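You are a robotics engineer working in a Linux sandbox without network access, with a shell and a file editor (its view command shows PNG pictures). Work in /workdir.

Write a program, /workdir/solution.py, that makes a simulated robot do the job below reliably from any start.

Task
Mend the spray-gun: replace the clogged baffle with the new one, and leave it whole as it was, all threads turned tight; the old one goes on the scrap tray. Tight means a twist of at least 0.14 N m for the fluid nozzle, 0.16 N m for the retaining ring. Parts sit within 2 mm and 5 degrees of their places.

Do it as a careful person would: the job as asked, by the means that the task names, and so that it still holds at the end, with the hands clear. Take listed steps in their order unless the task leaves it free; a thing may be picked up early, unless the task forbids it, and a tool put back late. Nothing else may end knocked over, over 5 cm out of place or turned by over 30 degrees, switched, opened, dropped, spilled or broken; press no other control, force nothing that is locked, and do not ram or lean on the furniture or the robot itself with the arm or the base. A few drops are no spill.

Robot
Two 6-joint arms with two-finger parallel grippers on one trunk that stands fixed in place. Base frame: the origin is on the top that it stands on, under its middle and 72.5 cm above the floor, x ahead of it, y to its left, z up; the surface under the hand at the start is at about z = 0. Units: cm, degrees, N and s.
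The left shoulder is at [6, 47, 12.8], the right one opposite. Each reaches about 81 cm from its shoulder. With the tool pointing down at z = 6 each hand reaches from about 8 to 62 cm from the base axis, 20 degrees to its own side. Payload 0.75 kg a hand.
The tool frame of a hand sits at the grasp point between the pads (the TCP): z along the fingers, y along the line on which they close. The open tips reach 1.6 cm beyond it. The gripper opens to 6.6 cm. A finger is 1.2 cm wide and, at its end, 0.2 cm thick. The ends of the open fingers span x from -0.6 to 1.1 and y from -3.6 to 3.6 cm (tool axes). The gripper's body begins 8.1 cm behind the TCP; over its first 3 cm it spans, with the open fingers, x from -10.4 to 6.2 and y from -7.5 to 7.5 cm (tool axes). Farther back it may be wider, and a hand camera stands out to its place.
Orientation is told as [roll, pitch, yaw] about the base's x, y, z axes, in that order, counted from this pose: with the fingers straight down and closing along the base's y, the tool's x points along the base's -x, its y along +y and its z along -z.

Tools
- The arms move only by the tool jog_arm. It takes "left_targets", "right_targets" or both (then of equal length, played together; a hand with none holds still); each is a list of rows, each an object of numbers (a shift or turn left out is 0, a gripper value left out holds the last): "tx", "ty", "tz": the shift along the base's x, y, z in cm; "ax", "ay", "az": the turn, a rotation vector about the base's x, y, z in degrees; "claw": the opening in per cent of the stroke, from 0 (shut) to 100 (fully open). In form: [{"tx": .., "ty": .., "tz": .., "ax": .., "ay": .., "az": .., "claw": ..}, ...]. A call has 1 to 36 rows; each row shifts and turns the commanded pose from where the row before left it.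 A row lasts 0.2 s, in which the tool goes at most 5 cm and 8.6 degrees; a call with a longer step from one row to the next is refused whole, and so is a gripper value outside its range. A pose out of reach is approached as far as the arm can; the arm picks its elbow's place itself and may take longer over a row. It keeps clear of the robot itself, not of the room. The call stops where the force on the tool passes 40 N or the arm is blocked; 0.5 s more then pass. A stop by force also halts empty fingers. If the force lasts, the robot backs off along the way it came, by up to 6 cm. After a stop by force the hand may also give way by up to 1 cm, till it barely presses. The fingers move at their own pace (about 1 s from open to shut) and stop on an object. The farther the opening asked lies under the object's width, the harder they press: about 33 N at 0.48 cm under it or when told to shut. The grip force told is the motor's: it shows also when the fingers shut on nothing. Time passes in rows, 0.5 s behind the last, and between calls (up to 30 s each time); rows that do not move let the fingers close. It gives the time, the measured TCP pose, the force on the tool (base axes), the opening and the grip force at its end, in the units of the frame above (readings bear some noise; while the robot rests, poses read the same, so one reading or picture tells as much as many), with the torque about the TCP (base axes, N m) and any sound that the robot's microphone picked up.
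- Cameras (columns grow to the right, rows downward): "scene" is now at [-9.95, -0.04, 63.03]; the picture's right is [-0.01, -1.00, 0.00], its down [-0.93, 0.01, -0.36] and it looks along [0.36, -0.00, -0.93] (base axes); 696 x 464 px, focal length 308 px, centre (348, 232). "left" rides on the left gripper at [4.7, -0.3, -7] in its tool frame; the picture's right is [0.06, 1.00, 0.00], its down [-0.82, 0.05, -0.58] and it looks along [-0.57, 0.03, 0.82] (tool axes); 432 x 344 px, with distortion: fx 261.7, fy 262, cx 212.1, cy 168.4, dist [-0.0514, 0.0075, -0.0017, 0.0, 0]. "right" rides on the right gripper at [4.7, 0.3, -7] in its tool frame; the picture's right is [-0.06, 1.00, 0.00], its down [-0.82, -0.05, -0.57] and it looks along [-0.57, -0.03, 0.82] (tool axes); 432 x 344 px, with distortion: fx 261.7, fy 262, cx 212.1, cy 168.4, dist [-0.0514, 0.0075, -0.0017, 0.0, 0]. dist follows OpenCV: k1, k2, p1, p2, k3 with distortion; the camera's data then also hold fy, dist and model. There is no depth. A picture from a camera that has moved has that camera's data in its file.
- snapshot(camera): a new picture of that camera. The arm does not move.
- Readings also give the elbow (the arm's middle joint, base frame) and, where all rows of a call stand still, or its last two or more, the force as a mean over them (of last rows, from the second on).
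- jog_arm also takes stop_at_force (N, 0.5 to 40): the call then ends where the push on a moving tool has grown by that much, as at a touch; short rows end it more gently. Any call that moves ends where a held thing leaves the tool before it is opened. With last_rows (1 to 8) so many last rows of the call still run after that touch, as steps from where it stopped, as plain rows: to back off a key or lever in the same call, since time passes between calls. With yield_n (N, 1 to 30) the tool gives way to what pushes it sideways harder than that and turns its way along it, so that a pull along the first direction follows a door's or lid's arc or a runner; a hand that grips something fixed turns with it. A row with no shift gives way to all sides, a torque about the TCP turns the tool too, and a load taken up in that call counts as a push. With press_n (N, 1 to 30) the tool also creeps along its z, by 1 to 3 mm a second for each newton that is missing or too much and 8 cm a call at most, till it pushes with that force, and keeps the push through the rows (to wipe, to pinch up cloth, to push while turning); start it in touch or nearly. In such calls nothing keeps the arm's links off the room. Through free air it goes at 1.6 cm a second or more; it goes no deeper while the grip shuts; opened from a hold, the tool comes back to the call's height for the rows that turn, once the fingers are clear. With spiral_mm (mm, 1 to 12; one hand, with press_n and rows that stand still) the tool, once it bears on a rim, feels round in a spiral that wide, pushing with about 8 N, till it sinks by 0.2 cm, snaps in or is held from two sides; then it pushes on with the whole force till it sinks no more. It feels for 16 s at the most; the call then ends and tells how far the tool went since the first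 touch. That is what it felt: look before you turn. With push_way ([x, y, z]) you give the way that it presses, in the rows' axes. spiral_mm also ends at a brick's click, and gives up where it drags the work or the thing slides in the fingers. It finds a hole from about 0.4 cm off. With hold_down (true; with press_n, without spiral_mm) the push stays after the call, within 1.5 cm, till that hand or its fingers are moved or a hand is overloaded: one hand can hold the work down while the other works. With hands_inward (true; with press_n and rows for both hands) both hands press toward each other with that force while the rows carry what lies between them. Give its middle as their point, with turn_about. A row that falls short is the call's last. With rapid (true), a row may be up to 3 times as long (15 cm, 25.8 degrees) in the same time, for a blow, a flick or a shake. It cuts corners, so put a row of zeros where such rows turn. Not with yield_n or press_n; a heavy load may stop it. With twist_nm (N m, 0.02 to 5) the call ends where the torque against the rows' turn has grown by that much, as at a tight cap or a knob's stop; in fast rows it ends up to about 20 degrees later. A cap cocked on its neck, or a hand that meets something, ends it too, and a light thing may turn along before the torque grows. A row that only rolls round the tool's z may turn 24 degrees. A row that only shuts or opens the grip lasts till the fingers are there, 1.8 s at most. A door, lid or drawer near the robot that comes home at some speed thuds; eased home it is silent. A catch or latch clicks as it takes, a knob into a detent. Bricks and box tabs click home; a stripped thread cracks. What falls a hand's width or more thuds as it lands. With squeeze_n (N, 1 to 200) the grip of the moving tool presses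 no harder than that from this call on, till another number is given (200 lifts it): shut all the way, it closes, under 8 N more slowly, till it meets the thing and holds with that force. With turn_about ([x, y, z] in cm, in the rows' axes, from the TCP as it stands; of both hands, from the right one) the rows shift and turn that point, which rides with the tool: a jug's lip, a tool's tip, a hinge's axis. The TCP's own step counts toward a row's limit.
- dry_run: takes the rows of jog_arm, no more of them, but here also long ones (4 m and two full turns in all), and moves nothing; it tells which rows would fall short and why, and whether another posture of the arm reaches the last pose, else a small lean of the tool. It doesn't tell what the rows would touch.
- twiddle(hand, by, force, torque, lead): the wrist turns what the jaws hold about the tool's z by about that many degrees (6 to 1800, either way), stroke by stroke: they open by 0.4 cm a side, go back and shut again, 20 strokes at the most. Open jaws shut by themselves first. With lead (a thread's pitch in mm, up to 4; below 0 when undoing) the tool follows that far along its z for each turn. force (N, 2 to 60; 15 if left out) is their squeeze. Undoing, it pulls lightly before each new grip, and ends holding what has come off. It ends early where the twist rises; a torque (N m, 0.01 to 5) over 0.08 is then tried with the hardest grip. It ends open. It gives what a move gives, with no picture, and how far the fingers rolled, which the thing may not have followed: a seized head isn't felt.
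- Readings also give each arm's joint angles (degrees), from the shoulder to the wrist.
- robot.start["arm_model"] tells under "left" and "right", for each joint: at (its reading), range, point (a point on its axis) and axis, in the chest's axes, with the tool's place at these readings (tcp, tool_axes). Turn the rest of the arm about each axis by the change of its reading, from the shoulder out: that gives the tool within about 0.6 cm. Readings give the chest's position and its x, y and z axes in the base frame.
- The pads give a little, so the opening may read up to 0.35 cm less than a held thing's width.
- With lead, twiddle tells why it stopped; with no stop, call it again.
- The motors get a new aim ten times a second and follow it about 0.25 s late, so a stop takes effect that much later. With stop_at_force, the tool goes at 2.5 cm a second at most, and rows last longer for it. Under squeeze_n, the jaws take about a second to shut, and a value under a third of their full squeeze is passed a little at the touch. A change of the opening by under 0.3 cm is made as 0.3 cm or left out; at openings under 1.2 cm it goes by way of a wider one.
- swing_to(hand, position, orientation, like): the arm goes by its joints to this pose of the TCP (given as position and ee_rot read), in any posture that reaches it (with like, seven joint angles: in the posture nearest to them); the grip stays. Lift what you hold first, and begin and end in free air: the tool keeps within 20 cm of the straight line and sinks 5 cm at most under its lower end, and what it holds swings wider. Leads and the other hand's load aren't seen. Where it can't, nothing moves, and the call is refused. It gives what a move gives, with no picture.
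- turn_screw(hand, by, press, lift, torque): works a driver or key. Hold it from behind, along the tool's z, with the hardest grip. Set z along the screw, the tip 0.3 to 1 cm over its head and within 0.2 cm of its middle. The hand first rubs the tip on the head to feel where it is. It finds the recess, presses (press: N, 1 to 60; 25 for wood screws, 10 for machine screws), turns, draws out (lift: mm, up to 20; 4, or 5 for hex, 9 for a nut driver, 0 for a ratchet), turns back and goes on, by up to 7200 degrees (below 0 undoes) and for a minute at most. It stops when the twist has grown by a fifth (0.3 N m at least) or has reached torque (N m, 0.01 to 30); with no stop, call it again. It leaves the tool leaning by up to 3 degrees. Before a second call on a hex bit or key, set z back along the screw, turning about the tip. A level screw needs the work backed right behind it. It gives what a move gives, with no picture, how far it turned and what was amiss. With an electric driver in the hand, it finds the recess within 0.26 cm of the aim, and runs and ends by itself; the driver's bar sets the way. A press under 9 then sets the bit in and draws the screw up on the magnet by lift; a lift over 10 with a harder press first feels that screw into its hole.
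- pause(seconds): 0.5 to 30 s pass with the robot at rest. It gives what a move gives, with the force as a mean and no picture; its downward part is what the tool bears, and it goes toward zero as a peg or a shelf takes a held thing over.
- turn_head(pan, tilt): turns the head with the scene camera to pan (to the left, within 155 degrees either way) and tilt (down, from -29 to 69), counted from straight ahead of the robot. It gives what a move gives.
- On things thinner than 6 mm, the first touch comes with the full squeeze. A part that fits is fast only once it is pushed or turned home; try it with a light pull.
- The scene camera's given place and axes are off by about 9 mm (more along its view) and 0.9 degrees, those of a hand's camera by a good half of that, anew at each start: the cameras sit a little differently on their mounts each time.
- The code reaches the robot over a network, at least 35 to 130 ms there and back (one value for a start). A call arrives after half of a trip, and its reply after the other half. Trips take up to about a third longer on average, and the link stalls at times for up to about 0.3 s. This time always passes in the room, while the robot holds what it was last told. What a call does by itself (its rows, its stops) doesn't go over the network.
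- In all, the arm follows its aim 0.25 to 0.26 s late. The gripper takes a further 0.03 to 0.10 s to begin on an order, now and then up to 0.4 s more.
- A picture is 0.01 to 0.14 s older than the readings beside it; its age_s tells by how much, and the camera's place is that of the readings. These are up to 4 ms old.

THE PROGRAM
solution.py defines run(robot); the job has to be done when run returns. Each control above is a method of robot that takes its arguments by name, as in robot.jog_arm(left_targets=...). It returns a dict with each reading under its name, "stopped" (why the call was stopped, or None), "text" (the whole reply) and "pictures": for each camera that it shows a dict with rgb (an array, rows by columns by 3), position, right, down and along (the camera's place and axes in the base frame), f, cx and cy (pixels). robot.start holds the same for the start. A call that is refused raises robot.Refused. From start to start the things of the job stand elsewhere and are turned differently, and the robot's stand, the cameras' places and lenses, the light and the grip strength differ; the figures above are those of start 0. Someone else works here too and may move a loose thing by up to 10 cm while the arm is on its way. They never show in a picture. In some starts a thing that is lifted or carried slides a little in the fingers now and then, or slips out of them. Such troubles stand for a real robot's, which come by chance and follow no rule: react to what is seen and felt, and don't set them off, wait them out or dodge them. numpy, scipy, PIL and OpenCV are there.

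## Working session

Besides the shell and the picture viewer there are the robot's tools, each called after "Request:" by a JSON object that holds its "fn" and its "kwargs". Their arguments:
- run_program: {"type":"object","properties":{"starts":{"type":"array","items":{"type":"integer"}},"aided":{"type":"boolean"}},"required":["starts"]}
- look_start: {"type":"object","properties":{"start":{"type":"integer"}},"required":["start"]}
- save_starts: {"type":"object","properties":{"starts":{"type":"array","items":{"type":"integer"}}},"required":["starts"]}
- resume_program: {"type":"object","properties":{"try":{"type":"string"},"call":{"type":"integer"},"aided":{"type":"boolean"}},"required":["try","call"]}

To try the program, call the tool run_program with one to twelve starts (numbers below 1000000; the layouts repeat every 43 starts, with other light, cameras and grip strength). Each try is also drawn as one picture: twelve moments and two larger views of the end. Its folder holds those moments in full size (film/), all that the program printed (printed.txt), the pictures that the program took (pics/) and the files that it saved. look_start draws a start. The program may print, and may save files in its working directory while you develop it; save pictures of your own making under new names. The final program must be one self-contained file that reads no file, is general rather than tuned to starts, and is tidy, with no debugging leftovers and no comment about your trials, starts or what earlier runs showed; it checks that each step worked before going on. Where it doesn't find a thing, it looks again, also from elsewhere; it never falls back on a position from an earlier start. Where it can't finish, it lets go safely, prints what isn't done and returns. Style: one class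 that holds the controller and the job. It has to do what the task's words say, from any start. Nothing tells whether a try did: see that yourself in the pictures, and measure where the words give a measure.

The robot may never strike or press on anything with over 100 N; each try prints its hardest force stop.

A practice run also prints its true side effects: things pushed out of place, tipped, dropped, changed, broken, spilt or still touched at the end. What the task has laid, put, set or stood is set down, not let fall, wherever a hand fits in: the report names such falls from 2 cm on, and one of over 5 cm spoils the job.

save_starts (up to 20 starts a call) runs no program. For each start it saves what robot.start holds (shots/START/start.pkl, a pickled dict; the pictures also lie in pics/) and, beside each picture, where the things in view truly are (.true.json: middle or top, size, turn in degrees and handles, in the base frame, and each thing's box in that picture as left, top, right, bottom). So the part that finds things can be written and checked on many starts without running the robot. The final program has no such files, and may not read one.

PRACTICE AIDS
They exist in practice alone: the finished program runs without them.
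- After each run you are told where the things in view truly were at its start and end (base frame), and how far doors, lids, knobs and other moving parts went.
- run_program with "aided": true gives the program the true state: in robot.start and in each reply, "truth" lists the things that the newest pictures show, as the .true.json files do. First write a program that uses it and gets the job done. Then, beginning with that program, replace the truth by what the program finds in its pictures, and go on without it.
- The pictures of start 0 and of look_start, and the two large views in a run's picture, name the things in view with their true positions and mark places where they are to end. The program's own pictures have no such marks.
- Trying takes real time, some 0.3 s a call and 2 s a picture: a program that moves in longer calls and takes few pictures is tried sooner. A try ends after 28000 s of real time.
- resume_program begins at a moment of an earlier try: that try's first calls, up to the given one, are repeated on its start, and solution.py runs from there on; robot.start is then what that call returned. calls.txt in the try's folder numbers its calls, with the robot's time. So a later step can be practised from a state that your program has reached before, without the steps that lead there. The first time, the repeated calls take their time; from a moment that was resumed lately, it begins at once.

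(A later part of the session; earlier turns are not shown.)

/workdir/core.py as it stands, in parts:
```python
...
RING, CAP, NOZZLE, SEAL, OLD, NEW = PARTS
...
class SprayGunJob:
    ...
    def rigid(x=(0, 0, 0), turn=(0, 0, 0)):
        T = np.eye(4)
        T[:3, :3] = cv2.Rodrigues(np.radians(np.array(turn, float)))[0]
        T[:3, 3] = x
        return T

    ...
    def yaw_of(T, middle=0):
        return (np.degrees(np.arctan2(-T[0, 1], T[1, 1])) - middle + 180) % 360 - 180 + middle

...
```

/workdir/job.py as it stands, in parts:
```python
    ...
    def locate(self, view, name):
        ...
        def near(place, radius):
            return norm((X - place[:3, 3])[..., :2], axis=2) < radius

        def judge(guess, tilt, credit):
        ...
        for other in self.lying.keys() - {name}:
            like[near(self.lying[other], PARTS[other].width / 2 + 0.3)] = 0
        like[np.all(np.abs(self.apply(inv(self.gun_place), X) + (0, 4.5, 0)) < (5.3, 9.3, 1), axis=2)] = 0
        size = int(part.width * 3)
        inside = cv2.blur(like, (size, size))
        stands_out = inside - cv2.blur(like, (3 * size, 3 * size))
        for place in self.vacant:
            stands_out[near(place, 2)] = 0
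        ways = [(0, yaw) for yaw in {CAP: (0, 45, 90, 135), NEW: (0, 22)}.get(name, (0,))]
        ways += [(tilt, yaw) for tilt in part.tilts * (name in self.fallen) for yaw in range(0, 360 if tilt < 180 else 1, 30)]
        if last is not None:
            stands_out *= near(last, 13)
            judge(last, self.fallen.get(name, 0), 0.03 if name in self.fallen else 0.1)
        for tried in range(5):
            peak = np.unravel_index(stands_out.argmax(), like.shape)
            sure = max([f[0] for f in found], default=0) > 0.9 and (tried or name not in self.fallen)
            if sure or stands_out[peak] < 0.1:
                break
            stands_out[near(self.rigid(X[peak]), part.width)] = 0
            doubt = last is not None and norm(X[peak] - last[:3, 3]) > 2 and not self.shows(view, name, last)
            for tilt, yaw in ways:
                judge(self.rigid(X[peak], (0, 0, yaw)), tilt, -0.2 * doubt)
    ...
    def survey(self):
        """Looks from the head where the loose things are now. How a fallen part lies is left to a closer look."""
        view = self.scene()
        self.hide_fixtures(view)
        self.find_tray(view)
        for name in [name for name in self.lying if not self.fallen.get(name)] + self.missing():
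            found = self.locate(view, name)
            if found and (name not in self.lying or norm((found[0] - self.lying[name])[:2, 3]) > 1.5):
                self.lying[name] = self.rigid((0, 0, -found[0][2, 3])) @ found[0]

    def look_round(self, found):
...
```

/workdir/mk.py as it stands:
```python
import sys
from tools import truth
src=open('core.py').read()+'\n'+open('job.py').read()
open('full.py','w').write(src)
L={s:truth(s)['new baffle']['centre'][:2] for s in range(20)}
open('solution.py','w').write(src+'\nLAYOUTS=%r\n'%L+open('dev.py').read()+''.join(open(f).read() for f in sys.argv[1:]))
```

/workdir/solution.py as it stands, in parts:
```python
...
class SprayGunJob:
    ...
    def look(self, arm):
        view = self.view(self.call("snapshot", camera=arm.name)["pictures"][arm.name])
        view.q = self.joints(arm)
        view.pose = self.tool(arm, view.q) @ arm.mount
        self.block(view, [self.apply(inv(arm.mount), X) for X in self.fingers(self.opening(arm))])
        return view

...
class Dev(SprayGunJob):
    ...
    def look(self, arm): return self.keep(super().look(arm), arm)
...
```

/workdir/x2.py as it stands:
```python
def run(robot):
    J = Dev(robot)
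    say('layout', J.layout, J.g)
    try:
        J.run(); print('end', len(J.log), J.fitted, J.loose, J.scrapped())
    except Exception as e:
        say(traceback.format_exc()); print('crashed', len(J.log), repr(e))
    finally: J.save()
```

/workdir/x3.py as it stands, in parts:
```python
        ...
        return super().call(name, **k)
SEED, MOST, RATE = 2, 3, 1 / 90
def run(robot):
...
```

```bash
cd /workdir && sed -n 400,840p job.py; cat dev.py
```

```text
        self.grip(arm, gap)

    def sink_to(self, arm, T):
        if self.go(arm, T, pace=0.6, stop_at_force=18):
            raise RuntimeError("the fingers met something")

    def spot(self, arm, name):
        """Looks for a part from the hand; tells how far it is from where it was thought to be, or None."""
        view = self.look(arm)
        self.hide_fixtures(view)
        found = self.locate(view, name)
        if not found:
            return None
        before, self.lying[name] = self.lying.get(name, found[0]), found[0]
        if name in self.fallen:
            self.fallen[name] = found[1]
        return norm((found[0] - before)[:2, 3])

    def pick_up(self, arm, name):
        """Comes down on a part, looking on the way, and breaks off if it lies otherwise than planned for."""
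        if name not in self.lying:
            self.search(name)
        part, tilt, way = PARTS[name], self.fallen.get(name, 0), self.best_grasp(arm, name)

        def pose(z):
            return self.raised(self.grasp_lying(name, *way), z)

        def stays(within):
            before, shift = pose(0), self.spot(arm, name)
            if shift is None:
                self.lose_track(name)
                return False
            return shift < within and self.fallen.get(name, 0) == tilt and norm(self.gap_between(before, pose(0))[3:]) < 15 * within

        self.travel(arm, self.backed(pose(0), 8), min(STROKE, part.width + 1.8))
        if not stays(2):
            return
        self.go(arm, pose((part.width if tilt else part.height) + 0.8), pace=1.5)
        if not stays(1):
            return
        self.sink_to(arm, pose(0.55))
        if not tilt and not stays(0.8):
            return
        self.trim(arm, pose(0.4), 0.08, 0.12, 0.7)
        self.lower(arm, pose(0))
        self.close_on(arm, name, self.lying[name] @ self.resting(name, tilt))
        del self.lying[name], self.vacant[:]
        self.go(arm, self.raised(self.tool(arm), 5), pace=1)
        if tilt:
            side, righting = -1 if way[0] >= 180 else 1, tilt - 90 if tilt > 100 else tilt
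            self.lay_down(arm, side * np.minimum((38, 26, 14, 0), righting + side * way[1]))
            self.misses += 1
        else:
            self.misses = 0
            self.fallen.pop(name, None)
            self.check_hold(arm)

    def carrying(self, arm, foot, yaw):
        """The tool's pose at this yaw that has the held part upright on a point."""
        T = self.rigid(foot) @ inv(arm.hold)
        return self.rigid(foot, (0, 0, yaw - self.yaw_of(T))) @ inv(arm.hold)

    def set_down(self, arm, foot, yaw):
        name = arm.held
        self.check_hold(arm)
        self.go(arm, self.carrying(arm, foot + (0, 0, 2.5), yaw), pace=1.5, stop_at_force=18)
        self.check_hold(arm)
        self.sink_to(arm, self.carrying(arm, foot + (0, 0, 0.9), yaw))
        landed = self.lower(arm, self.carrying(arm, foot - (0, 0, 1.5), yaw))
        self.check_grip(arm)
        place = self.tool(arm) @ arm.hold
        if not landed or place[2, 3] > foot[2] + 0.75:
            raise RuntimeError("the %s doesn't stand where it should" % name)
        self.follow(arm, [self.raised(self.tool(arm), 0.12)], free=False)
        self.let_go(arm)
        self.lying[name] = self.rigid(place[:3, 3], (0, 0, self.yaw_of(place)))
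        self.go(arm, self.raised(self.tool(arm), 7), pace=1.5)
        self.spot(arm, name)

    def park(self, arm):
        self.survey()
        foot, yaw, _ = self.free_spot(arm)
        self.travel(arm, self.carrying(arm, foot + (0, 0, 6), yaw))
        self.set_down(arm, foot, yaw)

    def lay_down(self, arm, leans=(0,)):
        """Lowers a part, however it sits in the fingers, until the table bears it, and lets it settle there."""
        name, (foot, yaw, lean) = arm.held, self.free_spot(arm, leans)
        T = self.grasp(name, foot, yaw, lean)
        self.travel(arm, self.raised(T, 6))
        self.sink_to(arm, self.raised(T, 3))
        self.lower(arm, self.raised(T, -1.5), 0.25)
        self.let_go(arm)
        self.lying[name], self.fallen[name] = self.rigid(foot), 0
        self.go(arm, self.raised(self.tool(arm), 8), pace=1.5)
        self.spot(arm, name)

    # work on the gun
    def calibrate(self, arm, stations):
        for x, yaw, lean in stations:
            for aside in (0, 0, 0), (1, 1, 1), (-1, -1, 2):
                self.travel(arm, self.upright(np.add(x, aside), yaw, lean))
                if self.sight(arm, self.look(arm), 0.48):
                    break
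            else:
                raise RuntimeError("the gun isn't where it was seen")

    def centre(self, arm, view):
        """The bare nozzle shows best where the axis is; from then on the arm's calibration is kept."""
        part = PARTS[NOZZLE]
        place, score = self.measure(view, self.shape(NOZZLE), self.rigid((0, 0, part.seat)), (0.15, 0.15, 0.1, 0.3, 0.3, 3))
        if score > 0.55:
            arm.cal[6:9] -= place[:3, 3] + part.height / 2 * place[:3, 2] - (0, 0, part.seat + part.height / 2)
        arm.centred = True

    def hover(self, arm, name, z, yaw, lean=0):
        """Brings the open fingers just over a part on the gun and gives the picture from there."""
        T = self.grasp(name, (0, 0, z), yaw, lean)
        self.travel(arm, self.raised(T, least=20), PARTS[name].width + 1.5)
        if not arm.centred:
            self.sight(arm, self.look(arm))
        self.go(arm, self.raised(T, 2.2), pace=1.5)
        view = self.look(arm)
        if not arm.centred and self.sight(arm, view) and name == NOZZLE:
            self.centre(arm, view)
        return view

    def reach_for(self, arm, name, z, yaw, lean=0):
        self.hover(arm, name, z, yaw, lean)
        T = self.grasp(name, (0, 0, z), yaw, lean)
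        self.sink_to(arm, self.raised(T, 0.15))
        self.trim(arm, T, 0.08, 0.1, 0.7)
        self.close_on(arm, name, self.rigid((0, 0, z)) @ self.gun_place)

    def take_deeper(self, arm):
        """Eases the grip, sinks until the fingertips meet the ledge under the part, and grips again just over it."""
        part = PARTS[arm.held]
        self.grip(arm, part.width + 0.15)
        self.lower(arm, self.raised(self.tool(arm), -0.6), 0.15)
        for _ in range(4):
            self.follow(arm, [self.raised(self.tool(arm), 0.13)], free=False)
            if self.grip(arm, 0) < part.width - 0.1:
                break
            self.grip(arm, part.width + 0.4)
        self.close_on(arm, arm.held, self.rigid((0, 0, part.seat)))

    def take_hold_again(self, arm, z, yaw):
        name = arm.held
        self.let_go(arm)
        start = self.yaw_of(self.tool(arm))
        self.follow(arm, [self.grasp(name, (0, 0, z), y) for y in np.linspace(start, yaw, int(abs(yaw - start) / 8) + 2)[1:]])
        self.trim(arm, self.grasp(name, (0, 0, z), yaw), 0.1, 0.12, 1)
        self.close_on(arm, name, self.rigid((0, 0, z)))

    def turn(self, arm, start, end, press=0.0, pace=7.5, **options):
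        """Turns the held part about its axis, following its thread; press is how far it is led below that."""
        foot, pitch = (self.tool(arm) @ arm.hold)[:3, 3] - (0, 0, press), PARTS[arm.held].pitch
        yaws = np.linspace(start, end, int(np.ceil(abs(end - start) / pace)) + 1)
        poses = [self.upright(foot + (0, 0, (y - start) / 360 * pitch), y) @ self.rigid(-arm.hold[:3, 3]) for y in yaws]
        stopped = self.follow(arm, poses, free=False, slack=not press, **options)
        self.check_grip(arm)
        return stopped

    def comes_free(self, arm):
        start = self.tool(arm)
        for rise in np.arange(0.2, 1.3, 0.2):
            self.follow(arm, [self.raised(start, rise)], free=False)
            risen = self.tool(arm)[2, 3] - start[2, 3]
            if self.push(arm) < -12:
                break
            if risen > 0.5:
                return True
        self.follow(arm, [start], free=False, slack=True)
        return False

    def take_off(self, arm, name, yaw=-90, lean=0):
        part = PARTS[name]
        self.reach_for(arm, name, part.seat + self.undone * part.pitch, -100 if part.pitch else yaw, lean)
        if name == OLD and not self.misses:
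            self.take_deeper(arm)
        while part.pitch and not (self.undone >= 2.5 and self.comes_free(arm)):
            if self.undone > 7:
                raise RuntimeError("the %s doesn't come off" % name)
            if self.yaw_of(self.tool(arm)) > 0:
                self.take_hold_again(arm, part.seat + min(self.undone, 3) * part.pitch, -100)
            self.turn(arm, -100, 80)
            self.undone += 0.5
        T = self.tool(arm)
        self.go(arm, self.raised(T, part.entry + 0.6 - (T @ arm.hold)[2, 3]), pace=0.4, free=False)
        self.turns.setdefault(name, min(self.undone, 3))
        self.dismounted()
        self.fallen.pop(name, None)
        self.misses = 0
        self.go(arm, self.raised(self.tool(arm), least=OVERHEAD), pace=1)
        self.check_hold(arm)

    def take_off_baffle(self, arm):
        self.retire(self.left)
        self.calibrate(arm, [((0, -15, 26), 80, 5), ((0, -10, 22), 80, 15)])
        leans = [a for a in (10, 18, 26, 34) if self.joints_for(arm, self.route(arm, [self.upright((0, 1, 23), 80, a)])) is not None]
        if not leans:
            raise RuntimeError("the gun is out of reach")
        self.calibrate(arm, [((0, -5, 21), 80, leans[0])])
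        self.take_off(arm, OLD, 80, leans[0])

    def scrap(self, arm):
        self.survey()
        before = self.tray
        self.travel(arm, self.carrying(arm, before[:3, 3] + (0, 0, 10), 60))
        if not self.find_tray(self.check_hold(arm)) and not self.misses:
            self.misses += 1
            self.retire(arm)
        elif norm((self.tray - before)[:2, 3]) < 2.5:
            self.set_down(arm, self.tray[:3, 3] + (0, 0, 0.4), 60)
            self.misses = 0
            self.retire(arm)

    def aim(self, arm, z, aside=(0, 0)):
        """The tool's pose that has the held part on the gun's axis, turned as it belongs."""
        T = self.carrying(arm, (*aside, z), -90)
        period = {CAP: 180, NEW: 45}.get(arm.held)
        off = (self.yaw_of(self.gun_place) - self.yaw_of(T @ arm.hold) + 10) % period - 10 if period else 0
        return self.carrying(arm, (*aside, z), off - 90)

    def put_on(self, arm):
        name, part = arm.held, PARTS[arm.held]
        rest = part.seat + 3 * part.pitch
        self.travel(arm, self.raised(self.aim(arm, 0), least=OVERHEAD))
        self.check_hold(arm)
        self.go(arm, self.aim(arm, 17.3 if name == RING else part.entry + 1.5), pace=1.5)
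        self.check_hold(arm)
        if name == RING:
            self.trim(arm, self.aim(arm, 17.1), 0.1, 0.15, 0.7)
        self.sink_to(arm, self.aim(arm, part.entry + 0.4))
        for attempt in range(14):
            self.check_hold(arm)
            aside = 0.022 * np.sqrt(2 * attempt) * np.array([np.cos(2.4 * attempt), np.sin(2.4 * attempt)])
            self.trim(arm, self.aim(arm, part.entry + 0.18, aside), 0.03, 0.08, 0.6)
            if name != RING:
                self.dip(arm, 0.4)
                aside = (self.tool(arm) @ arm.hold)[:2, 3]
            for force in 8, 12, 16:
                self.lower(arm, self.aim(arm, rest - 0.6, aside), force=force)
                self.check_grip(arm)
                *aside, z = (self.tool(arm) @ arm.hold)[:3, 3]
                if z < rest + 0.25:
                    self.mounted(name)
                    return
                if z > part.entry - 0.6:
                    break
            self.go(arm, self.aim(arm, part.entry + 0.35), pace=0.4, free=False)
        raise RuntimeError("the %s doesn't go on" % name)

    def mounted(self, name):
        self.fitted.append(name)
        self.loose, self.undone = PARTS[name].pitch > 0 and NEW in self.fitted, self.turns.get(name, 0)

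    def dismounted(self):
        self.fitted.pop()
        self.loose, self.undone = False, 0

    def dip(self, arm, by):
        """Sinks by the shoulder alone, which at the gun's height adds no sideways drift."""
        q = self.joints(arm)
        q[1] -= by / self.forward(arm, q)[1][2, 1]
        self.drive(arm, [q], free=False)

    def twist(self, arm):
        return self.now[arm.name + "_torque"][2]

    def screw_down(self, arm):
        """Gives the top part one stroke: in one go while it is far from its seat, then by steps that feel the twist."""
        name = self.fitted[-1]
        part, yaw = PARTS[name], 80
        z = part.seat + max(self.undone, 0) * part.pitch
        if arm.held:
            self.take_hold_again(arm, z, yaw)
        else:
            self.reach_for(arm, name, z, yaw)
        while yaw > -100 and self.loose:
            step = min(yaw + 100, max(360 * (self.undone - 0.2), 8 if self.twist(arm) < 0.2 else 2.5))
            self.turn(arm, yaw, yaw - step, 0.35 if self.undone > 0.4 else 0.1)
            yaw, self.undone = yaw - step, self.undone - step / 360
            if self.twist(arm) > part.twist:
                self.call("pause", seconds=0.5)
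                self.loose = self.twist(arm) < part.twist - 0.02
        if self.undone > 0.4 and not self.loose or self.undone < -4:
            self.let_go(arm)
            self.undone, self.loose = np.clip(self.undone, 0, 3), False
            self.clear(arm)
            self.take_off(arm, name)
        elif name == RING and self.undone == 1:
            self.clear(arm)
            self.straighten_cap(arm)

    def cap_turn(self, arm):
        """How far the horns of the cap are turned from their place."""
        view, seat = self.hover(arm, CAP, PARTS[CAP].seat, -90), self.rigid((0, 0, PARTS[CAP].seat)) @ self.gun_place
        top = [(self.lathe((1.55, 0.9), (1.55, 1.95)), None), (self.lathe((1.54, 2.05)), LIGHT)] + self.shape(CAP)[2:]
        found = [self.measure(view, top, seat @ self.rigid(turn=(0, 0, yaw)), (0.1, 0.1, 0.1, 0.3, 0.3, 10), 3) for yaw in range(-75, 90, 25)]
        place, score = max(found, key=lambda f: f[1])
        if score < 0.4:
            raise RuntimeError("the air cap isn't seen on the gun")
        return (self.yaw_of(inv(seat) @ place) + 90) % 180 - 90

    def straighten_cap(self, arm, within=2.5):
        for _ in range(4):
            off = self.cap_turn(arm)
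            if abs(off) < within:
                return True
            self.reach_for(arm, CAP, PARTS[CAP].seat + 0.5, off / 2 - 70)
            self.turn(arm, off / 2 - 70, -off / 2 - 70, pace=2)
            self.clear(arm)
        return False

    # the job
    def begin(self):
        for arm in (self.left, self.right):
            self.go(arm, self.upright((25, 44 * arm.hand, 32), 0), gap=STROKE)
        for pan, tilt in HEAD_POSES:
            self.call("turn_head", pan=pan, tilt=tilt)
            view = self.scene()
            if self.find_gun(view):
                break
        else:
            raise RuntimeError("the gun wasn't found")
        self.find_leaflet(view)
        if not self.look_round(lambda: self.tray is not None):
            raise RuntimeError("the scrap tray wasn't found")
        for arm in (self.left, self.right):
            self.calibrate_mount(arm)
        self.calibrate(self.left, [((0, 9, 27), -90, 0), ((0, 4, 22.5), -90, 0), ((-4, 0, 23), 0, 0), ((0, -3, 21.5), 80, 0),
                                   ((0, 2, 20.5), -90, 0)])

    def clear(self, arm):
        """Lifts the hand out from among things; what is on the gun is let go first."""
        if arm.held in self.fitted:
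            self.let_go(arm)
        T = self.tool(arm)
        height = OVERHEAD if norm(T[:2, 3]) < 4 else 10
        if T[2, 3] < height - 1.5:
            self.go(arm, self.raised(T, least=height), pace=1)

    def recover(self, arm):
        """After a trouble the hand ends empty and clear. A part lost over the gun counts as on it till it isn't felt there."""
        name, T = arm.held, self.tool(arm)
        aside, z = norm(T[:2, 3]), T[2, 3]
        if name and self.opening(arm) < (PARTS[name].width - 0.8 if aside < 2 and z < 19 else 0.5):
            self.let_go(arm)
            self.fallen[name] = 0
            if name not in self.fitted and aside < 12 and z > 14:
                self.mounted(name)
        elif not name and aside < 4 and self.fallen.keys() & self.fitted:
            self.dismounted()
        self.clear(arm)
        if arm.held:
            self.lay_down(arm)

    def scrapped(self):
        """A baffle that fell into the tray is to be set down anew, unless the hand can't get at it."""
        inside = OLD in self.lying and np.all(np.abs((inv(self.tray) @ self.lying[OLD])[:2, 3]) < (6, 4.5))
        return inside and (OLD not in self.fallen or self.misses > 2)

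    def next_step(self):
        """Does what the state of the work calls for; tells whether there was anything to do."""
        left, right, lost = self.left, self.right, [name for name in self.missing() if name != OLD]
        fell_back = self.fallen.keys() & self.fitted
        if self.loose and not fell_back:
            self.screw_down(left)
            return True
        for arm in (left, right):
            self.clear(arm)
        if right.held:
            self.scrap(right)
        elif OLD in self.fitted and left.held:
            self.park(left)
        elif lost:
            self.search(lost[0])
        elif self.fitted == [OLD]:
            self.take_off_baffle(right)
        elif OLD in self.fitted or fell_back:
            self.take_off(left, self.fitted[-1])
        elif left.held:
            self.put_on(left)
        else:
            self.retire(right)
            self.survey()
            if len(self.fitted) < 5:
                self.pick_up(left, (NEW, SEAL, NOZZLE, CAP, RING)[len(self.fitted)])
            elif not self.scrapped():
                self.retire(left)
                self.pick_up(right, OLD)
            else:
                if not self.straighten_cap(left, 3):
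                    print("Not done: the air cap's horns aren't straight.")
                self.retire(left)
                return False
        return True

    def work(self):
        troubles = 0
        for _ in range(120):
            try:
                if not self.next_step():
                    return
            except (RuntimeError, self.robot.Refused) as trouble:
                troubles, self.misses = troubles + 1, self.misses + 1
                if troubles > 15 or self.misses > 8:
                    raise
                print("Trying again: %s." % trouble)
                for arm in (self.left, self.right):
                    with suppress(RuntimeError, self.robot.Refused):
                        self.recover(arm)
        raise RuntimeError("the work doesn't get on")

    def give_up(self, trouble):
        print("Giving up: %s." % trouble)
        for arm in (self.left, self.right):
            for action in (self.recover, self.retire):
                with suppress(RuntimeError, self.robot.Refused):
                    action(arm)
        if not self.scrapped():
            print("Not done: the clogged baffle isn't on the scrap tray.")
        for name in (NEW, SEAL, NOZZLE, CAP, RING):
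            if name not in self.fitted:
                print("Not done: the %s isn't on the gun." % name)
        if self.fitted and (self.loose or self.undone > 0.4):
            print("Not done: the %s isn't tight." % self.fitted[-1])

    def run(self):
        try:
            self.begin()
            self.work()
        except (RuntimeError, self.robot.Refused) as trouble:
            self.give_up(trouble)

import pickle, time, traceback
np.set_printoptions(precision=2, suppress=True, linewidth=220)
LOG = open('log.txt', 'w')
def say(*a): print(*a, file=LOG, flush=True)
class Dev(SprayGunJob):
    def __init__(self, robot):
        self.log = []; self.views = []; self.tr = {t['name']: t for t in robot.start.get('truth', [])}; self.depth = 0; self.scores = []
        self.g = np.array(self.tr['air cap']['centre']) * (1, 1, 0) if 'air cap' in self.tr else np.zeros(3)
        self.layout = min(LAYOUTS, key=lambda s: norm(np.array(LAYOUTS[s]) - self.tr['new baffle']['centre'][:2])) if 'new baffle' in self.tr else -1
        self.n0 = 0; self.last = dict(self.tr); self.handled = set()
        super().__init__(robot)
    def call(self, name, **k):
        if getattr(self, 'latest', None): self.latest[1].pose = self.latest[0].pose
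        o = super().call(name, **k)
        self.log.append((name, k, {a: b for a, b in o.items() if a != 'pictures'}))
        if o.get('truth'):
            self.tr = {t['name']: t for t in o['truth']}
            for n, t in self.tr.items():
                b = self.last.get(n)
                if b and n not in (self.left.held, self.right.held) and n not in self.handled and norm(np.subtract(b['centre'], t['centre'])) > .6: self.say('!! MOVED', n, b['centre'], t['centre'], t['tilt'])
                self.last[n] = t; self.handled.discard(n)
        self.handled |= {self.left.held, self.right.held}
        extra = {a: b for a, b in o.items() if not a.startswith(('left', 'right', 'chest', 'head', 'text', 'truth', 'pictures', 'time', 'stops so', 'stopped in')) and b}
        if extra: self.say('!', name, extra)
        return o
    def say(self, *a): say('%4d %6.1f' % (self.n0 + len(self.log), self.now['time_s']), '  ' * self.depth, *a)
    def keep(self, v, arm=None):
        w, v = v, Record(**{k: x for k, x in vars(v).items() if k != 'image'})
        self.views.append(v); v.n = len(self.log); v.truth = self.tr; v.fitted = list(self.fitted); v.arm = arm.name if arm else 'scene'; v.world = self.world
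        v.lying = dict(self.lying); v.fallen = dict(self.fallen)
        if arm: v.gap = self.opening(arm); v.tool = self.tool(arm, v.q); v.mount = arm.mount; v.held = arm.held; v.hold = arm.hold.copy(); v.cal = arm.cal.copy(); v.cov = arm.cov.copy()
        self.latest = w, v
        return w
    def look(self, arm): return self.keep(super().look(arm), arm)
    def scene(self): return self.keep(super().scene())
    def fit(self, *a, **k):
        r = super().fit(*a, **k); self.scores.append(round(float(r[1]), 2)); return r
    def show(self, arm, tag=''):
        o = self.now; h = arm.name; T = self.tool(arm); R = T[:3, :3]
        self.say(tag, 'p', T[:3, 3], 'zax', np.degrees(R[:2, 2]), 'yaw %.1f' % self.yaw_of(T), 'F', o[h + '_ft_force'], 'Tz', o[h + '_torque'][2], 'gap', o[h + '_finger_gap'], o[h + '_grasp_force'])
    def true(self, n):
        t = self.tr.get(n)
        return 'true %s %.2f yaw %s tilt %s' % ((np.array(t['centre']) - self.g)[:2], t['foot_top_z'][0], t['yaw'], t['tilt']) if t else 'true ?'
    def sight(self, arm, view, *a):
        self.scores = []; p = self.tool(arm); r = super().sight(arm, view, *a)
        self.say('sight', len(self.views) - 1, r, self.scores, 'change', self.gap_between(p, self.tool(arm)), 'at', self.tool(arm)[:3, 3]); return r
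    def check_hold(self, arm):
        self.scores = []; r = super().check_hold(arm); P = self.tool(arm) @ arm.hold
        self.say('hold', len(self.views) - 1, arm.held, self.scores, 'in hand', arm.hold[:3, 3], 'ax', np.degrees(arm.hold[:2, 2]), 'gap', self.opening(arm), 'est', P[:3, 3], 'yaw %.1f' % self.yaw_of(P), self.true(arm.held)); return r
    def locate(self, view, name, *a):
        self.scores = []; r = super().locate(view, name, *a)
        self.say('locate', len(self.views) - 1, self.views[-1].arm, name, *a, sorted(self.scores)[::-1][:3], r and (r[0][:3, 3], round(self.yaw_of(r[0])), r[1]), self.true(name)); return r
    def next_step(self):
        n = len(self.fitted), self.loose
        try: r = super().next_step()
        except Exception as e:
            self.depth = 0; self.say('!! ERROR', e); say(traceback.format_exc()); raise
        if len(self.fitted) > n[0] or n[1]:
            self.call('snapshot', camera='left'); self.say('placed', self.fitted[-1], self.loose, round(self.undone * 360), self.true(self.fitted[-1]), '| cap', self.true(CAP))
        return r
    def trim(self, arm, goal, *a):
        n = len(self.log); r = super().trim(arm, goal, *a)
        self.say('trim', r, len(self.log) - n, self.gap_between(goal, self.tool(arm))); return r
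    def centre(self, arm, view):
        self.scores = []; c = arm.cal.copy(); super().centre(arm, view); self.say('centre', self.scores, (arm.cal - c)[6:9])
    def cap_turn(self, arm):
        self.scores = []; r = super().cap_turn(arm); self.say('cap_turn', len(self.views) - 1, '%.1f' % r, self.scores, self.true(CAP)); return r
    def save(self):
        pickle.dump((self.log, [{k: v for k, v in vars(w).items() if k != 'image'} for w in self.views],
                     {k: v for k, v in vars(self).items() if k in ('world', 'left', 'right', 'g', 'gun_place', 'leaflet', 'tray')}), open('dev.pkl', 'wb'))
def traced(name, after=False):
    def f(self, *a, **k):
        arm = a[0] if a and isinstance(a[0], Record) and hasattr(a[0], 'axes') else None
        args = [x[:3, 3] if isinstance(x, np.ndarray) and x.shape == (4, 4) else x for x in a if not isinstance(x, Record)]
        if not after: self.say('>', name, *args)
        self.depth += not after; self.scores = []
        try: r = getattr(SprayGunJob, name)(self, *a, **k)
        finally: self.depth -= not after
        if after and arm: self.show(arm, '%s %s -> %s' % (name, ' '.join(str(np.round(x, 2)) if not isinstance(x, str) else x for x in args), r))
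        elif after: self.say(name, r, self.scores)
        return r
    setattr(Dev, name, f)
for n in 'pick_up set_down park take_off take_off_baffle scrap put_on screw_down begin survey search calibrate straighten_cap lay_down recover take_deeper give_up'.split():
    if hasattr(SprayGunJob, n): traced(n)
for n in 'close_on let_go sink_to lower turn comes_free dip calibrate_mount find_gun find_tray travel best_grasp free_spot'.split():
    if hasattr(SprayGunJob, n): traced(n, True)
```

```bash
cd /workdir && ls runs | tail -15; grep -n "air cap" runs/023_start144/log.txt | cut -c1-230 | head -40; cat t29.py; cat t28.py
```

```text
022_start139
022_start140
022_start141
023_start142
023_start143
023_start144
023_start145
023_start146
023_start147
023_start148
023_start149
023_start150
023_start151
023_start152
023_start153
64:  87  158.8  > take_off air cap
70:  94  167.8    close_on air cap [ 0.   0.  13.8] -> None p [-0.08 -0.1  16.24] zax [-0.19  0.44] yaw -90.2 F [-0.8, 3.2, -0.3] Tz 0.0 gap 2.88 32.5
71:  97  171.6    hold 18 air cap [0.6, 0.37] in hand [-0.    0.    2.51] ax [ 0.19 -0.25] gap 2.88 est [-0.26  0.15 18.56] yaw -1.1 true [-0.2  0.2] 18.60 yaw -90.0 tilt 2
80: 100  177.5      hold 20 air cap [0.64, 0.64] in hand [-0.   -0.01  2.51] ax [0.36 0.08] gap 2.88 est [ 8.15 11.87  6.15] yaw -0.9 true [ 7.8 12.3] 6.20 yaw -90.0 tilt 0
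81: 102  180.4      hold 21 air cap [0.66, 0.66] in hand [-0.1  -0.01  2.57] ax [1.21 0.19] gap 2.88 est [ 7.81 11.88  2.42] yaw -1.3 true [ 7.5 12.4] 2.60 yaw -90.0 tilt 0
85: 115  192.5      locate 22 left air cap [0.65] (array([ 8.13, 12.17, -0.21]), -1, 0) true [ 7.8 12.5] 0.00 yaw -90.0 tilt 0
123: 166  290.9      locate 26 scene air cap [0.67] (array([ 7.86, 12.24, -0.23]), -3, 0) true [ 7.8 12.5] 0.00 yaw -90.0 tilt 0
144: 193  327.4      locate 32 scene air cap [0.67, 0.66, 0.66] None true [ 7.8 12.5] 0.00 yaw -90.0 tilt 0
181: 245  391.7      locate 42 scene air cap [0.67, 0.66, 0.64] (array([ 7.78, 12.33, -0.25]), -3, 0) true [ 7.8 12.5] 0.00 yaw -90.0 tilt 0
199: 265  419.2    locate 47 scene air cap [0.74] (array([ 7.95, 12.2 , -0.22]), -2, 0) true [ 7.8 12.5] 0.00 yaw -90.0 tilt 0
228: 320  475.4    locate 55 scene air cap [0.58, 0.51, 0.49] (array([ 7.33, 12.05, -0.32]), -2, 0) true [ 7.8 12.5] 0.00 yaw -90.0 tilt 0
263: 387  537.0    locate 64 scene air cap [0.0] None true [ 7.8 12.5] 0.00 yaw -90.0 tilt 0
337: 490  684.5    locate 72 scene air cap [0.61, 0.52, 0.46] (array([ 6.61, 12.18,  0.06]), 47, 0) true [ 7.8 12.5] 0.00 yaw -90.0 tilt 0
339: 490  684.5  > pick_up air cap
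340: 490  684.5    best_grasp air cap -> (np.float64(-73.15576277290123), 0) p [ 0.08 -0.17 21.48] zax [-0.08  0.43] yaw -95.5 F [-1.8, 7.7, -5.0] Tz 0.02 gap 3.56 0.0
342: 492  688.9    locate 73 left air cap [0.58] (array([ 8.14, 12.37, -0.1 ]), 45, 0) true [ 7.8 12.5] 0.00 yaw -90.0 tilt 0
343: 494  690.8    locate 74 left air cap [0.53] (array([ 8.15, 12.26, -0.22]), 44, 0) true [ 7.8 12.5] 0.00 yaw -90.0 tilt 0
345: 496  693.4    locate 75 left air cap [0.48] (array([ 8.15, 12.21, -0.28]), 45, 0) true [ 7.8 12.5] 0.00 yaw -90.0 tilt 0
348: 502  698.9    close_on air cap [ 8.15 12.21 -0.28] -> None p [ 8.21 12.    2.32] zax [ 0.12 -0.12] yaw -73.3 F [-1.2, 0.0, 0.4] Tz 0.01 gap 2.82 32.9
349: 504  700.7    hold 76 air cap [0.47, 0.46] in hand [ 0.25 -0.01  2.57] ax [-0.01  0.17] gap 2.82 est [ 8.14 12.33  4.43] yaw 44.0 true [ 7.8 12.6] 4.60 yaw -90.0 tilt 0
352: 507  708.8    hold 77 air cap [0.46, 0.46] in hand [0.26 0.   2.59] ax [-0.02  0.24] gap 2.82 est [ 0.03 -0.02 18.88] yaw 178.6 true [ 0.  -0.1] 19.10 yaw 45.0 tilt 1
353: 509  710.5    hold 78 air cap [0.42, 0.42] in hand [ 0.28 -0.01  2.54] ax [-0.01  0.14] gap 2.82 est [ 0.06 -0.16 16.88] yaw 177.0 true [ 0.1 -0.2] 17.00 yaw 45.0 tilt 1
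355: 511  712.3    hold 79 air cap [0.46, 0.47] in hand [0.3  0.   2.53] ax [-0.14  0.07] gap 2.82 est [-0.03 -0.12 15.58] yaw 179.1 true [ 0.  -0.1] 15.70 yaw 46.0 tilt 1
359: 535  731.1  placed air cap False 0 true [0.  0.1] 13.80 yaw 46.0 tilt 1 | cap true [0.  0.1] 13.80 yaw 46.0 tilt 1
416: 632  864.6      close_on air cap [ 0.   0.  14.3] -> None p [ 0.06 -0.19 16.93] zax [-0.15 -0.24] yaw -91.4 F [0.9, -3.5, 0.9] Tz -0.05 gap 2.86 32.9
from dtools import *
run,name=sys.argv[1:3]
J,V,log=devlog(run)
sc=[]; m=J.measure
def meas(*a):
    r=m(*a); sc.append((round(float(r[1]),2),round(J.yaw_of(r[0])),r[0][:2,3].round(1).tolist())); return r
J.measure=meas
for i in map(int,sys.argv[3:]):
    v=V[i]; J.fitted=v.fitted; J.lying=dict(v.lying); J.fallen=dict(v.fallen); sc.clear()
    r=J.locate(v,name); print(i,v.fallen,r and (r[0][:3,3],J.yaw_of(r[0]),r[1]),sorted(sc)[::-1][:4],sc[0])
    if r: 
        im=draw(J,v,J.placed(J.resting(name,r[1]),J.shape(name)[:3]),inv(v.pose)@r[0],flip=False); Image.fromarray(im).save('tmp/v.png')
from dtools import *
import sys
ims=[]
for a in sys.argv[1:]:
    run,i=a.split(':'); J,V,log=devlog(run); v=V[int(i)]
    im=draw(J,v,z=1.5 if False else 2,flip=False)
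    b=cv2.resize(v.blocked,None,fx=2,fy=2,interpolation=cv2.INTER_NEAREST)>0
    im[b]=(im[b]*.6+np.array([0,0,100])).astype(np.uint8)
    ims.append(cv2.resize(im,(648,int(648*im.shape[0]/im.shape[1]))))
h=max(i.shape[0] for i in ims); ims=[np.pad(i,((0,h-i.shape[0]),(0,0),(0,0))) for i in ims]
while len(ims)%2: ims.append(ims[0]*0)
Image.fromarray(np.vstack([np.hstack(ims[i:i+2]) for i in range(0,len(ims),2)])).save('tmp/v.png')
```

```bash
cd /workdir && cp core.py core_v9.py && cp job.py job_v7.py && python3 - <<'E'
s=open('job.py').read()
old="""        ways = [(0, yaw) for yaw in {CAP: (0, 45, 90, 135), NEW: (0, 22)}.get(name, (0,))]
        ways += [(tilt, yaw) for tilt in part.tilts * (name in self.fallen) for yaw in range(0, 360 if tilt < 180 else 1, 30)]
        if last is not None:
            stands_out *= near(last, 13)
            judge(last, self.fallen.get(name, 0), 0.03 if name in self.fallen else 0.1)
"""
new="""        turns = {CAP: (0, 45, -45, 90), NEW: (0, 22)}.get(name, (0,))
        ways = [(0, turn + (0 if last is None else self.yaw_of(last))) for turn in turns]
        ways += [(tilt, yaw) for tilt in part.tilts * (name in self.fallen) for yaw in range(0, 360 if tilt < 180 else 1, 30)]
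        if last is not None:
            stands_out *= near(last, 13)
            for turn in (0,) if name in self.fallen else turns:
                credit = 0.03 if name in self.fallen else 0.07 if turn else 0.1
                judge(last @ self.rigid(turn=(0, 0, turn)), self.fallen.get(name, 0), credit)
"""
assert old in s
open('job.py','w').write(s.replace(old,new))
E
python3 mk.py x2.py && cat dtools.py | head -40; python3 t29.py 023_start144 "air cap" 22 26 32 42 55 72 73 74 75
```

```text
import pickle,sys,numpy as np,cv2,importlib
from types import SimpleNamespace as Record
from tools import load,truth,sheet,zoom,Image
from numpy.linalg import inv,norm
np.set_printoptions(precision=2,suppress=True,linewidth=220)
open('/workdir/full.py','w').write(open('/workdir/core.py').read()+'\n'+open('/workdir/job.py').read())
import full
from full import *
def job(s=0): return SprayGunJob(Record(start=load(s)))
def devlog(run):
    log,views,st=pickle.load(open(f'/workdir/runs/{run}/dev.pkl','rb'))
    V=[Record(**v) for v in views]
    for v in V: v.image=SprayGunJob.balanced(v.rgb)
    J=job(0)
    for k,x in st.items(): setattr(J,k,x)
    return J,V,log
def draw(J,v,solids=None,pose=None,box=None,z=2,flip=None,gam=.7,uv=None):
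    im=cv2.resize((255*(v.rgb/255.)**gam).astype(np.uint8),None,fx=z,fy=z,interpolation=cv2.INTER_CUBIC)
    if solids is not None: uv=J.project(v,J.apply(pose,J.outline(v,solids,pose,3,blocked=False)[:,:3]))
    for q in (uv if uv is not None else []): cv2.circle(im,tuple(int(a) for a in np.clip(((q+.5)*z-.5)*16,-1e6,1e6)),14,(0,255,0),-1,cv2.LINE_AA,4)
    if box: im=im[max(0,box[1])*z:box[3]*z,max(0,box[0])*z:box[2]*z]
    if flip or flip is None and v.arm!='scene': im=im[::-1,::-1]
    return np.ascontiguousarray(im)
def around(J,v,X,r):
    u=J.project(v,J.apply(inv(v.pose),np.array(X,float))).astype(int); return (u[0]-r,u[1]-r,u[0]+r,u[1]+r)
def tpose(J,v,name):
    t=v.truth[name]; c=np.array(t['centre'])-J.g; c[2]=t['foot_top_z'][0]
    return J.gun_place@J.rigid(c,(0,0,t['yaw']+90))
22 {} (array([ 8.13, 12.17, -0.21]), np.float64(-1.5328692521972584), 0) [(0.65, -2, [8.1, 12.2]), (0.6, -51, [8.1, 12.2]), (0.59, 93, [8.1, 12.2]), (0.56, 47, [8.1, 12.2])] (0.65, -2, [8.1, 12.2])
26 {} (array([ 7.06, 12.33, -0.35]), np.float64(44.55596602830943), 0) [(0.65, -46, [7.8, 12.4]), (0.62, 45, [7.1, 12.3]), (0.61, -4, [7.9, 12.3]), (0.5, 87, [7.9, 12.4])] (0.61, -4, [7.9, 12.3])
32 {} None [(0.68, 44, [4.3, 22.7]), (0.66, -49, [4.1, 22.6]), (0.65, 97, [4.3, 22.7]), (0.61, 5, [4.2, 22.3])] (0.0, -1, [8.1, 12.2])
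42 {} (array([ 7.84, 12.42, -0.23]), np.float64(-49.19237459366349), 0) [(0.71, -49, [7.8, 12.4]), (0.69, 47, [7.8, 12.3]), (0.63, 1, [7.9, 12.3]), (0.58, 89, [7.8, 12.3])] (0.63, 1, [7.9, 12.3])
55 {} (array([ 7.08, 12.34, -0.34]), np.float64(44.35743747325361), 0) [(0.56, -49, [7.8, 12.4]), (0.52, 83, [7.8, 12.4]), (0.5, 44, [7.1, 12.3]), (0.49, 42, [5.8, 11.6])] (0.47, -1, [7.4, 12.1])
72 {} (array([ 7.08, 12.36, -0.34]), np.float64(44.98893225054806), 0) [(0.65, 85, [7.8, 12.5]), (0.64, 45, [7.1, 12.4]), (0.63, -49, [7.8, 12.4]), (0.62, -6, [7.8, 12.4])] (0.62, -6, [7.8, 12.4])
73 {} (array([ 8.15, 12.36, -0.17]), np.float64(-2.616962609758673), 0) [(0.67, -3, [8.2, 12.4]), (0.57, 138, [8.1, 12.4]), (0.57, 44, [8.1, 12.4]), (0.54, 99, [8.1, 12.4])] (0.57, 44, [8.1, 12.4])
74 {} (array([ 8.15, 12.25, -0.28]), np.float64(-1.753693431885182), 0) [(0.66, -2, [8.2, 12.2]), (0.54, 128, [8.1, 12.3]), (0.53, 45, [8.1, 12.3]), (0.51, 95, [8.1, 12.3])] (0.53, 45, [8.1, 12.3])
75 {} (array([ 8.15, 12.2 , -0.28]), np.float64(-1.2199704517478267), 0) [(0.64, -1, [8.1, 12.2]), (0.52, 130, [8.1, 12.2]), (0.48, 100, [8.1, 12.2]), (0.48, 45, [8.1, 12.2])] (0.48, 45, [8.1, 12.2])
```

```bash
cd /workdir && python3 - <<'E'
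s=open('job.py').read()
old="""                self.lying[name] = self.rigid((0, 0, -found[0][2, 3])) @ found[0]
"""
new="""                self.lying[name] = self.rigid((*found[0][:2, 3], 0), (0, 0, self.yaw_of(self.lying.get(name, found[0]))))
"""
assert old in s
s=s.replace(old,new)
s=s.replace('''"""Looks from the head where the loose things are now. How a fallen part lies is left to a closer look."""''','''"""Looks from the head where the loose things are now. How they are turned or tilted is left to a closer look."""''')
open('job.py','w').write(s)
E
sed -i 's/SEED, MOST, RATE = 2, 3, 1 \/ 90/SEED, MOST, RATE = 5, 2, 1 \/ 110/' x3.py && python3 mk.py x3.py && python3 -c "import ast;ast.parse(open('solution.py').read())" && tail -12 solution.py
```

```text
                    self.say('!! DROP', arm.held, self.tool(arm)[:3, 3], self.fitted, self.opening(arm), self.true(arm.held))
                    return dict(o, stopped='the held thing left the tool')
        return super().call(name, **k)
SEED, MOST, RATE = 5, 2, 1 / 110
def run(robot):
    J = Drop(robot)
    say('layout', J.layout, J.g)
    try:
        J.run(); print('end', len(J.log), J.slips, J.fitted, J.loose, J.scrapped())
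    except Exception as e:
        say(traceback.format_exc()); print('crashed', len(J.log), repr(e))
    finally: J.save()
```

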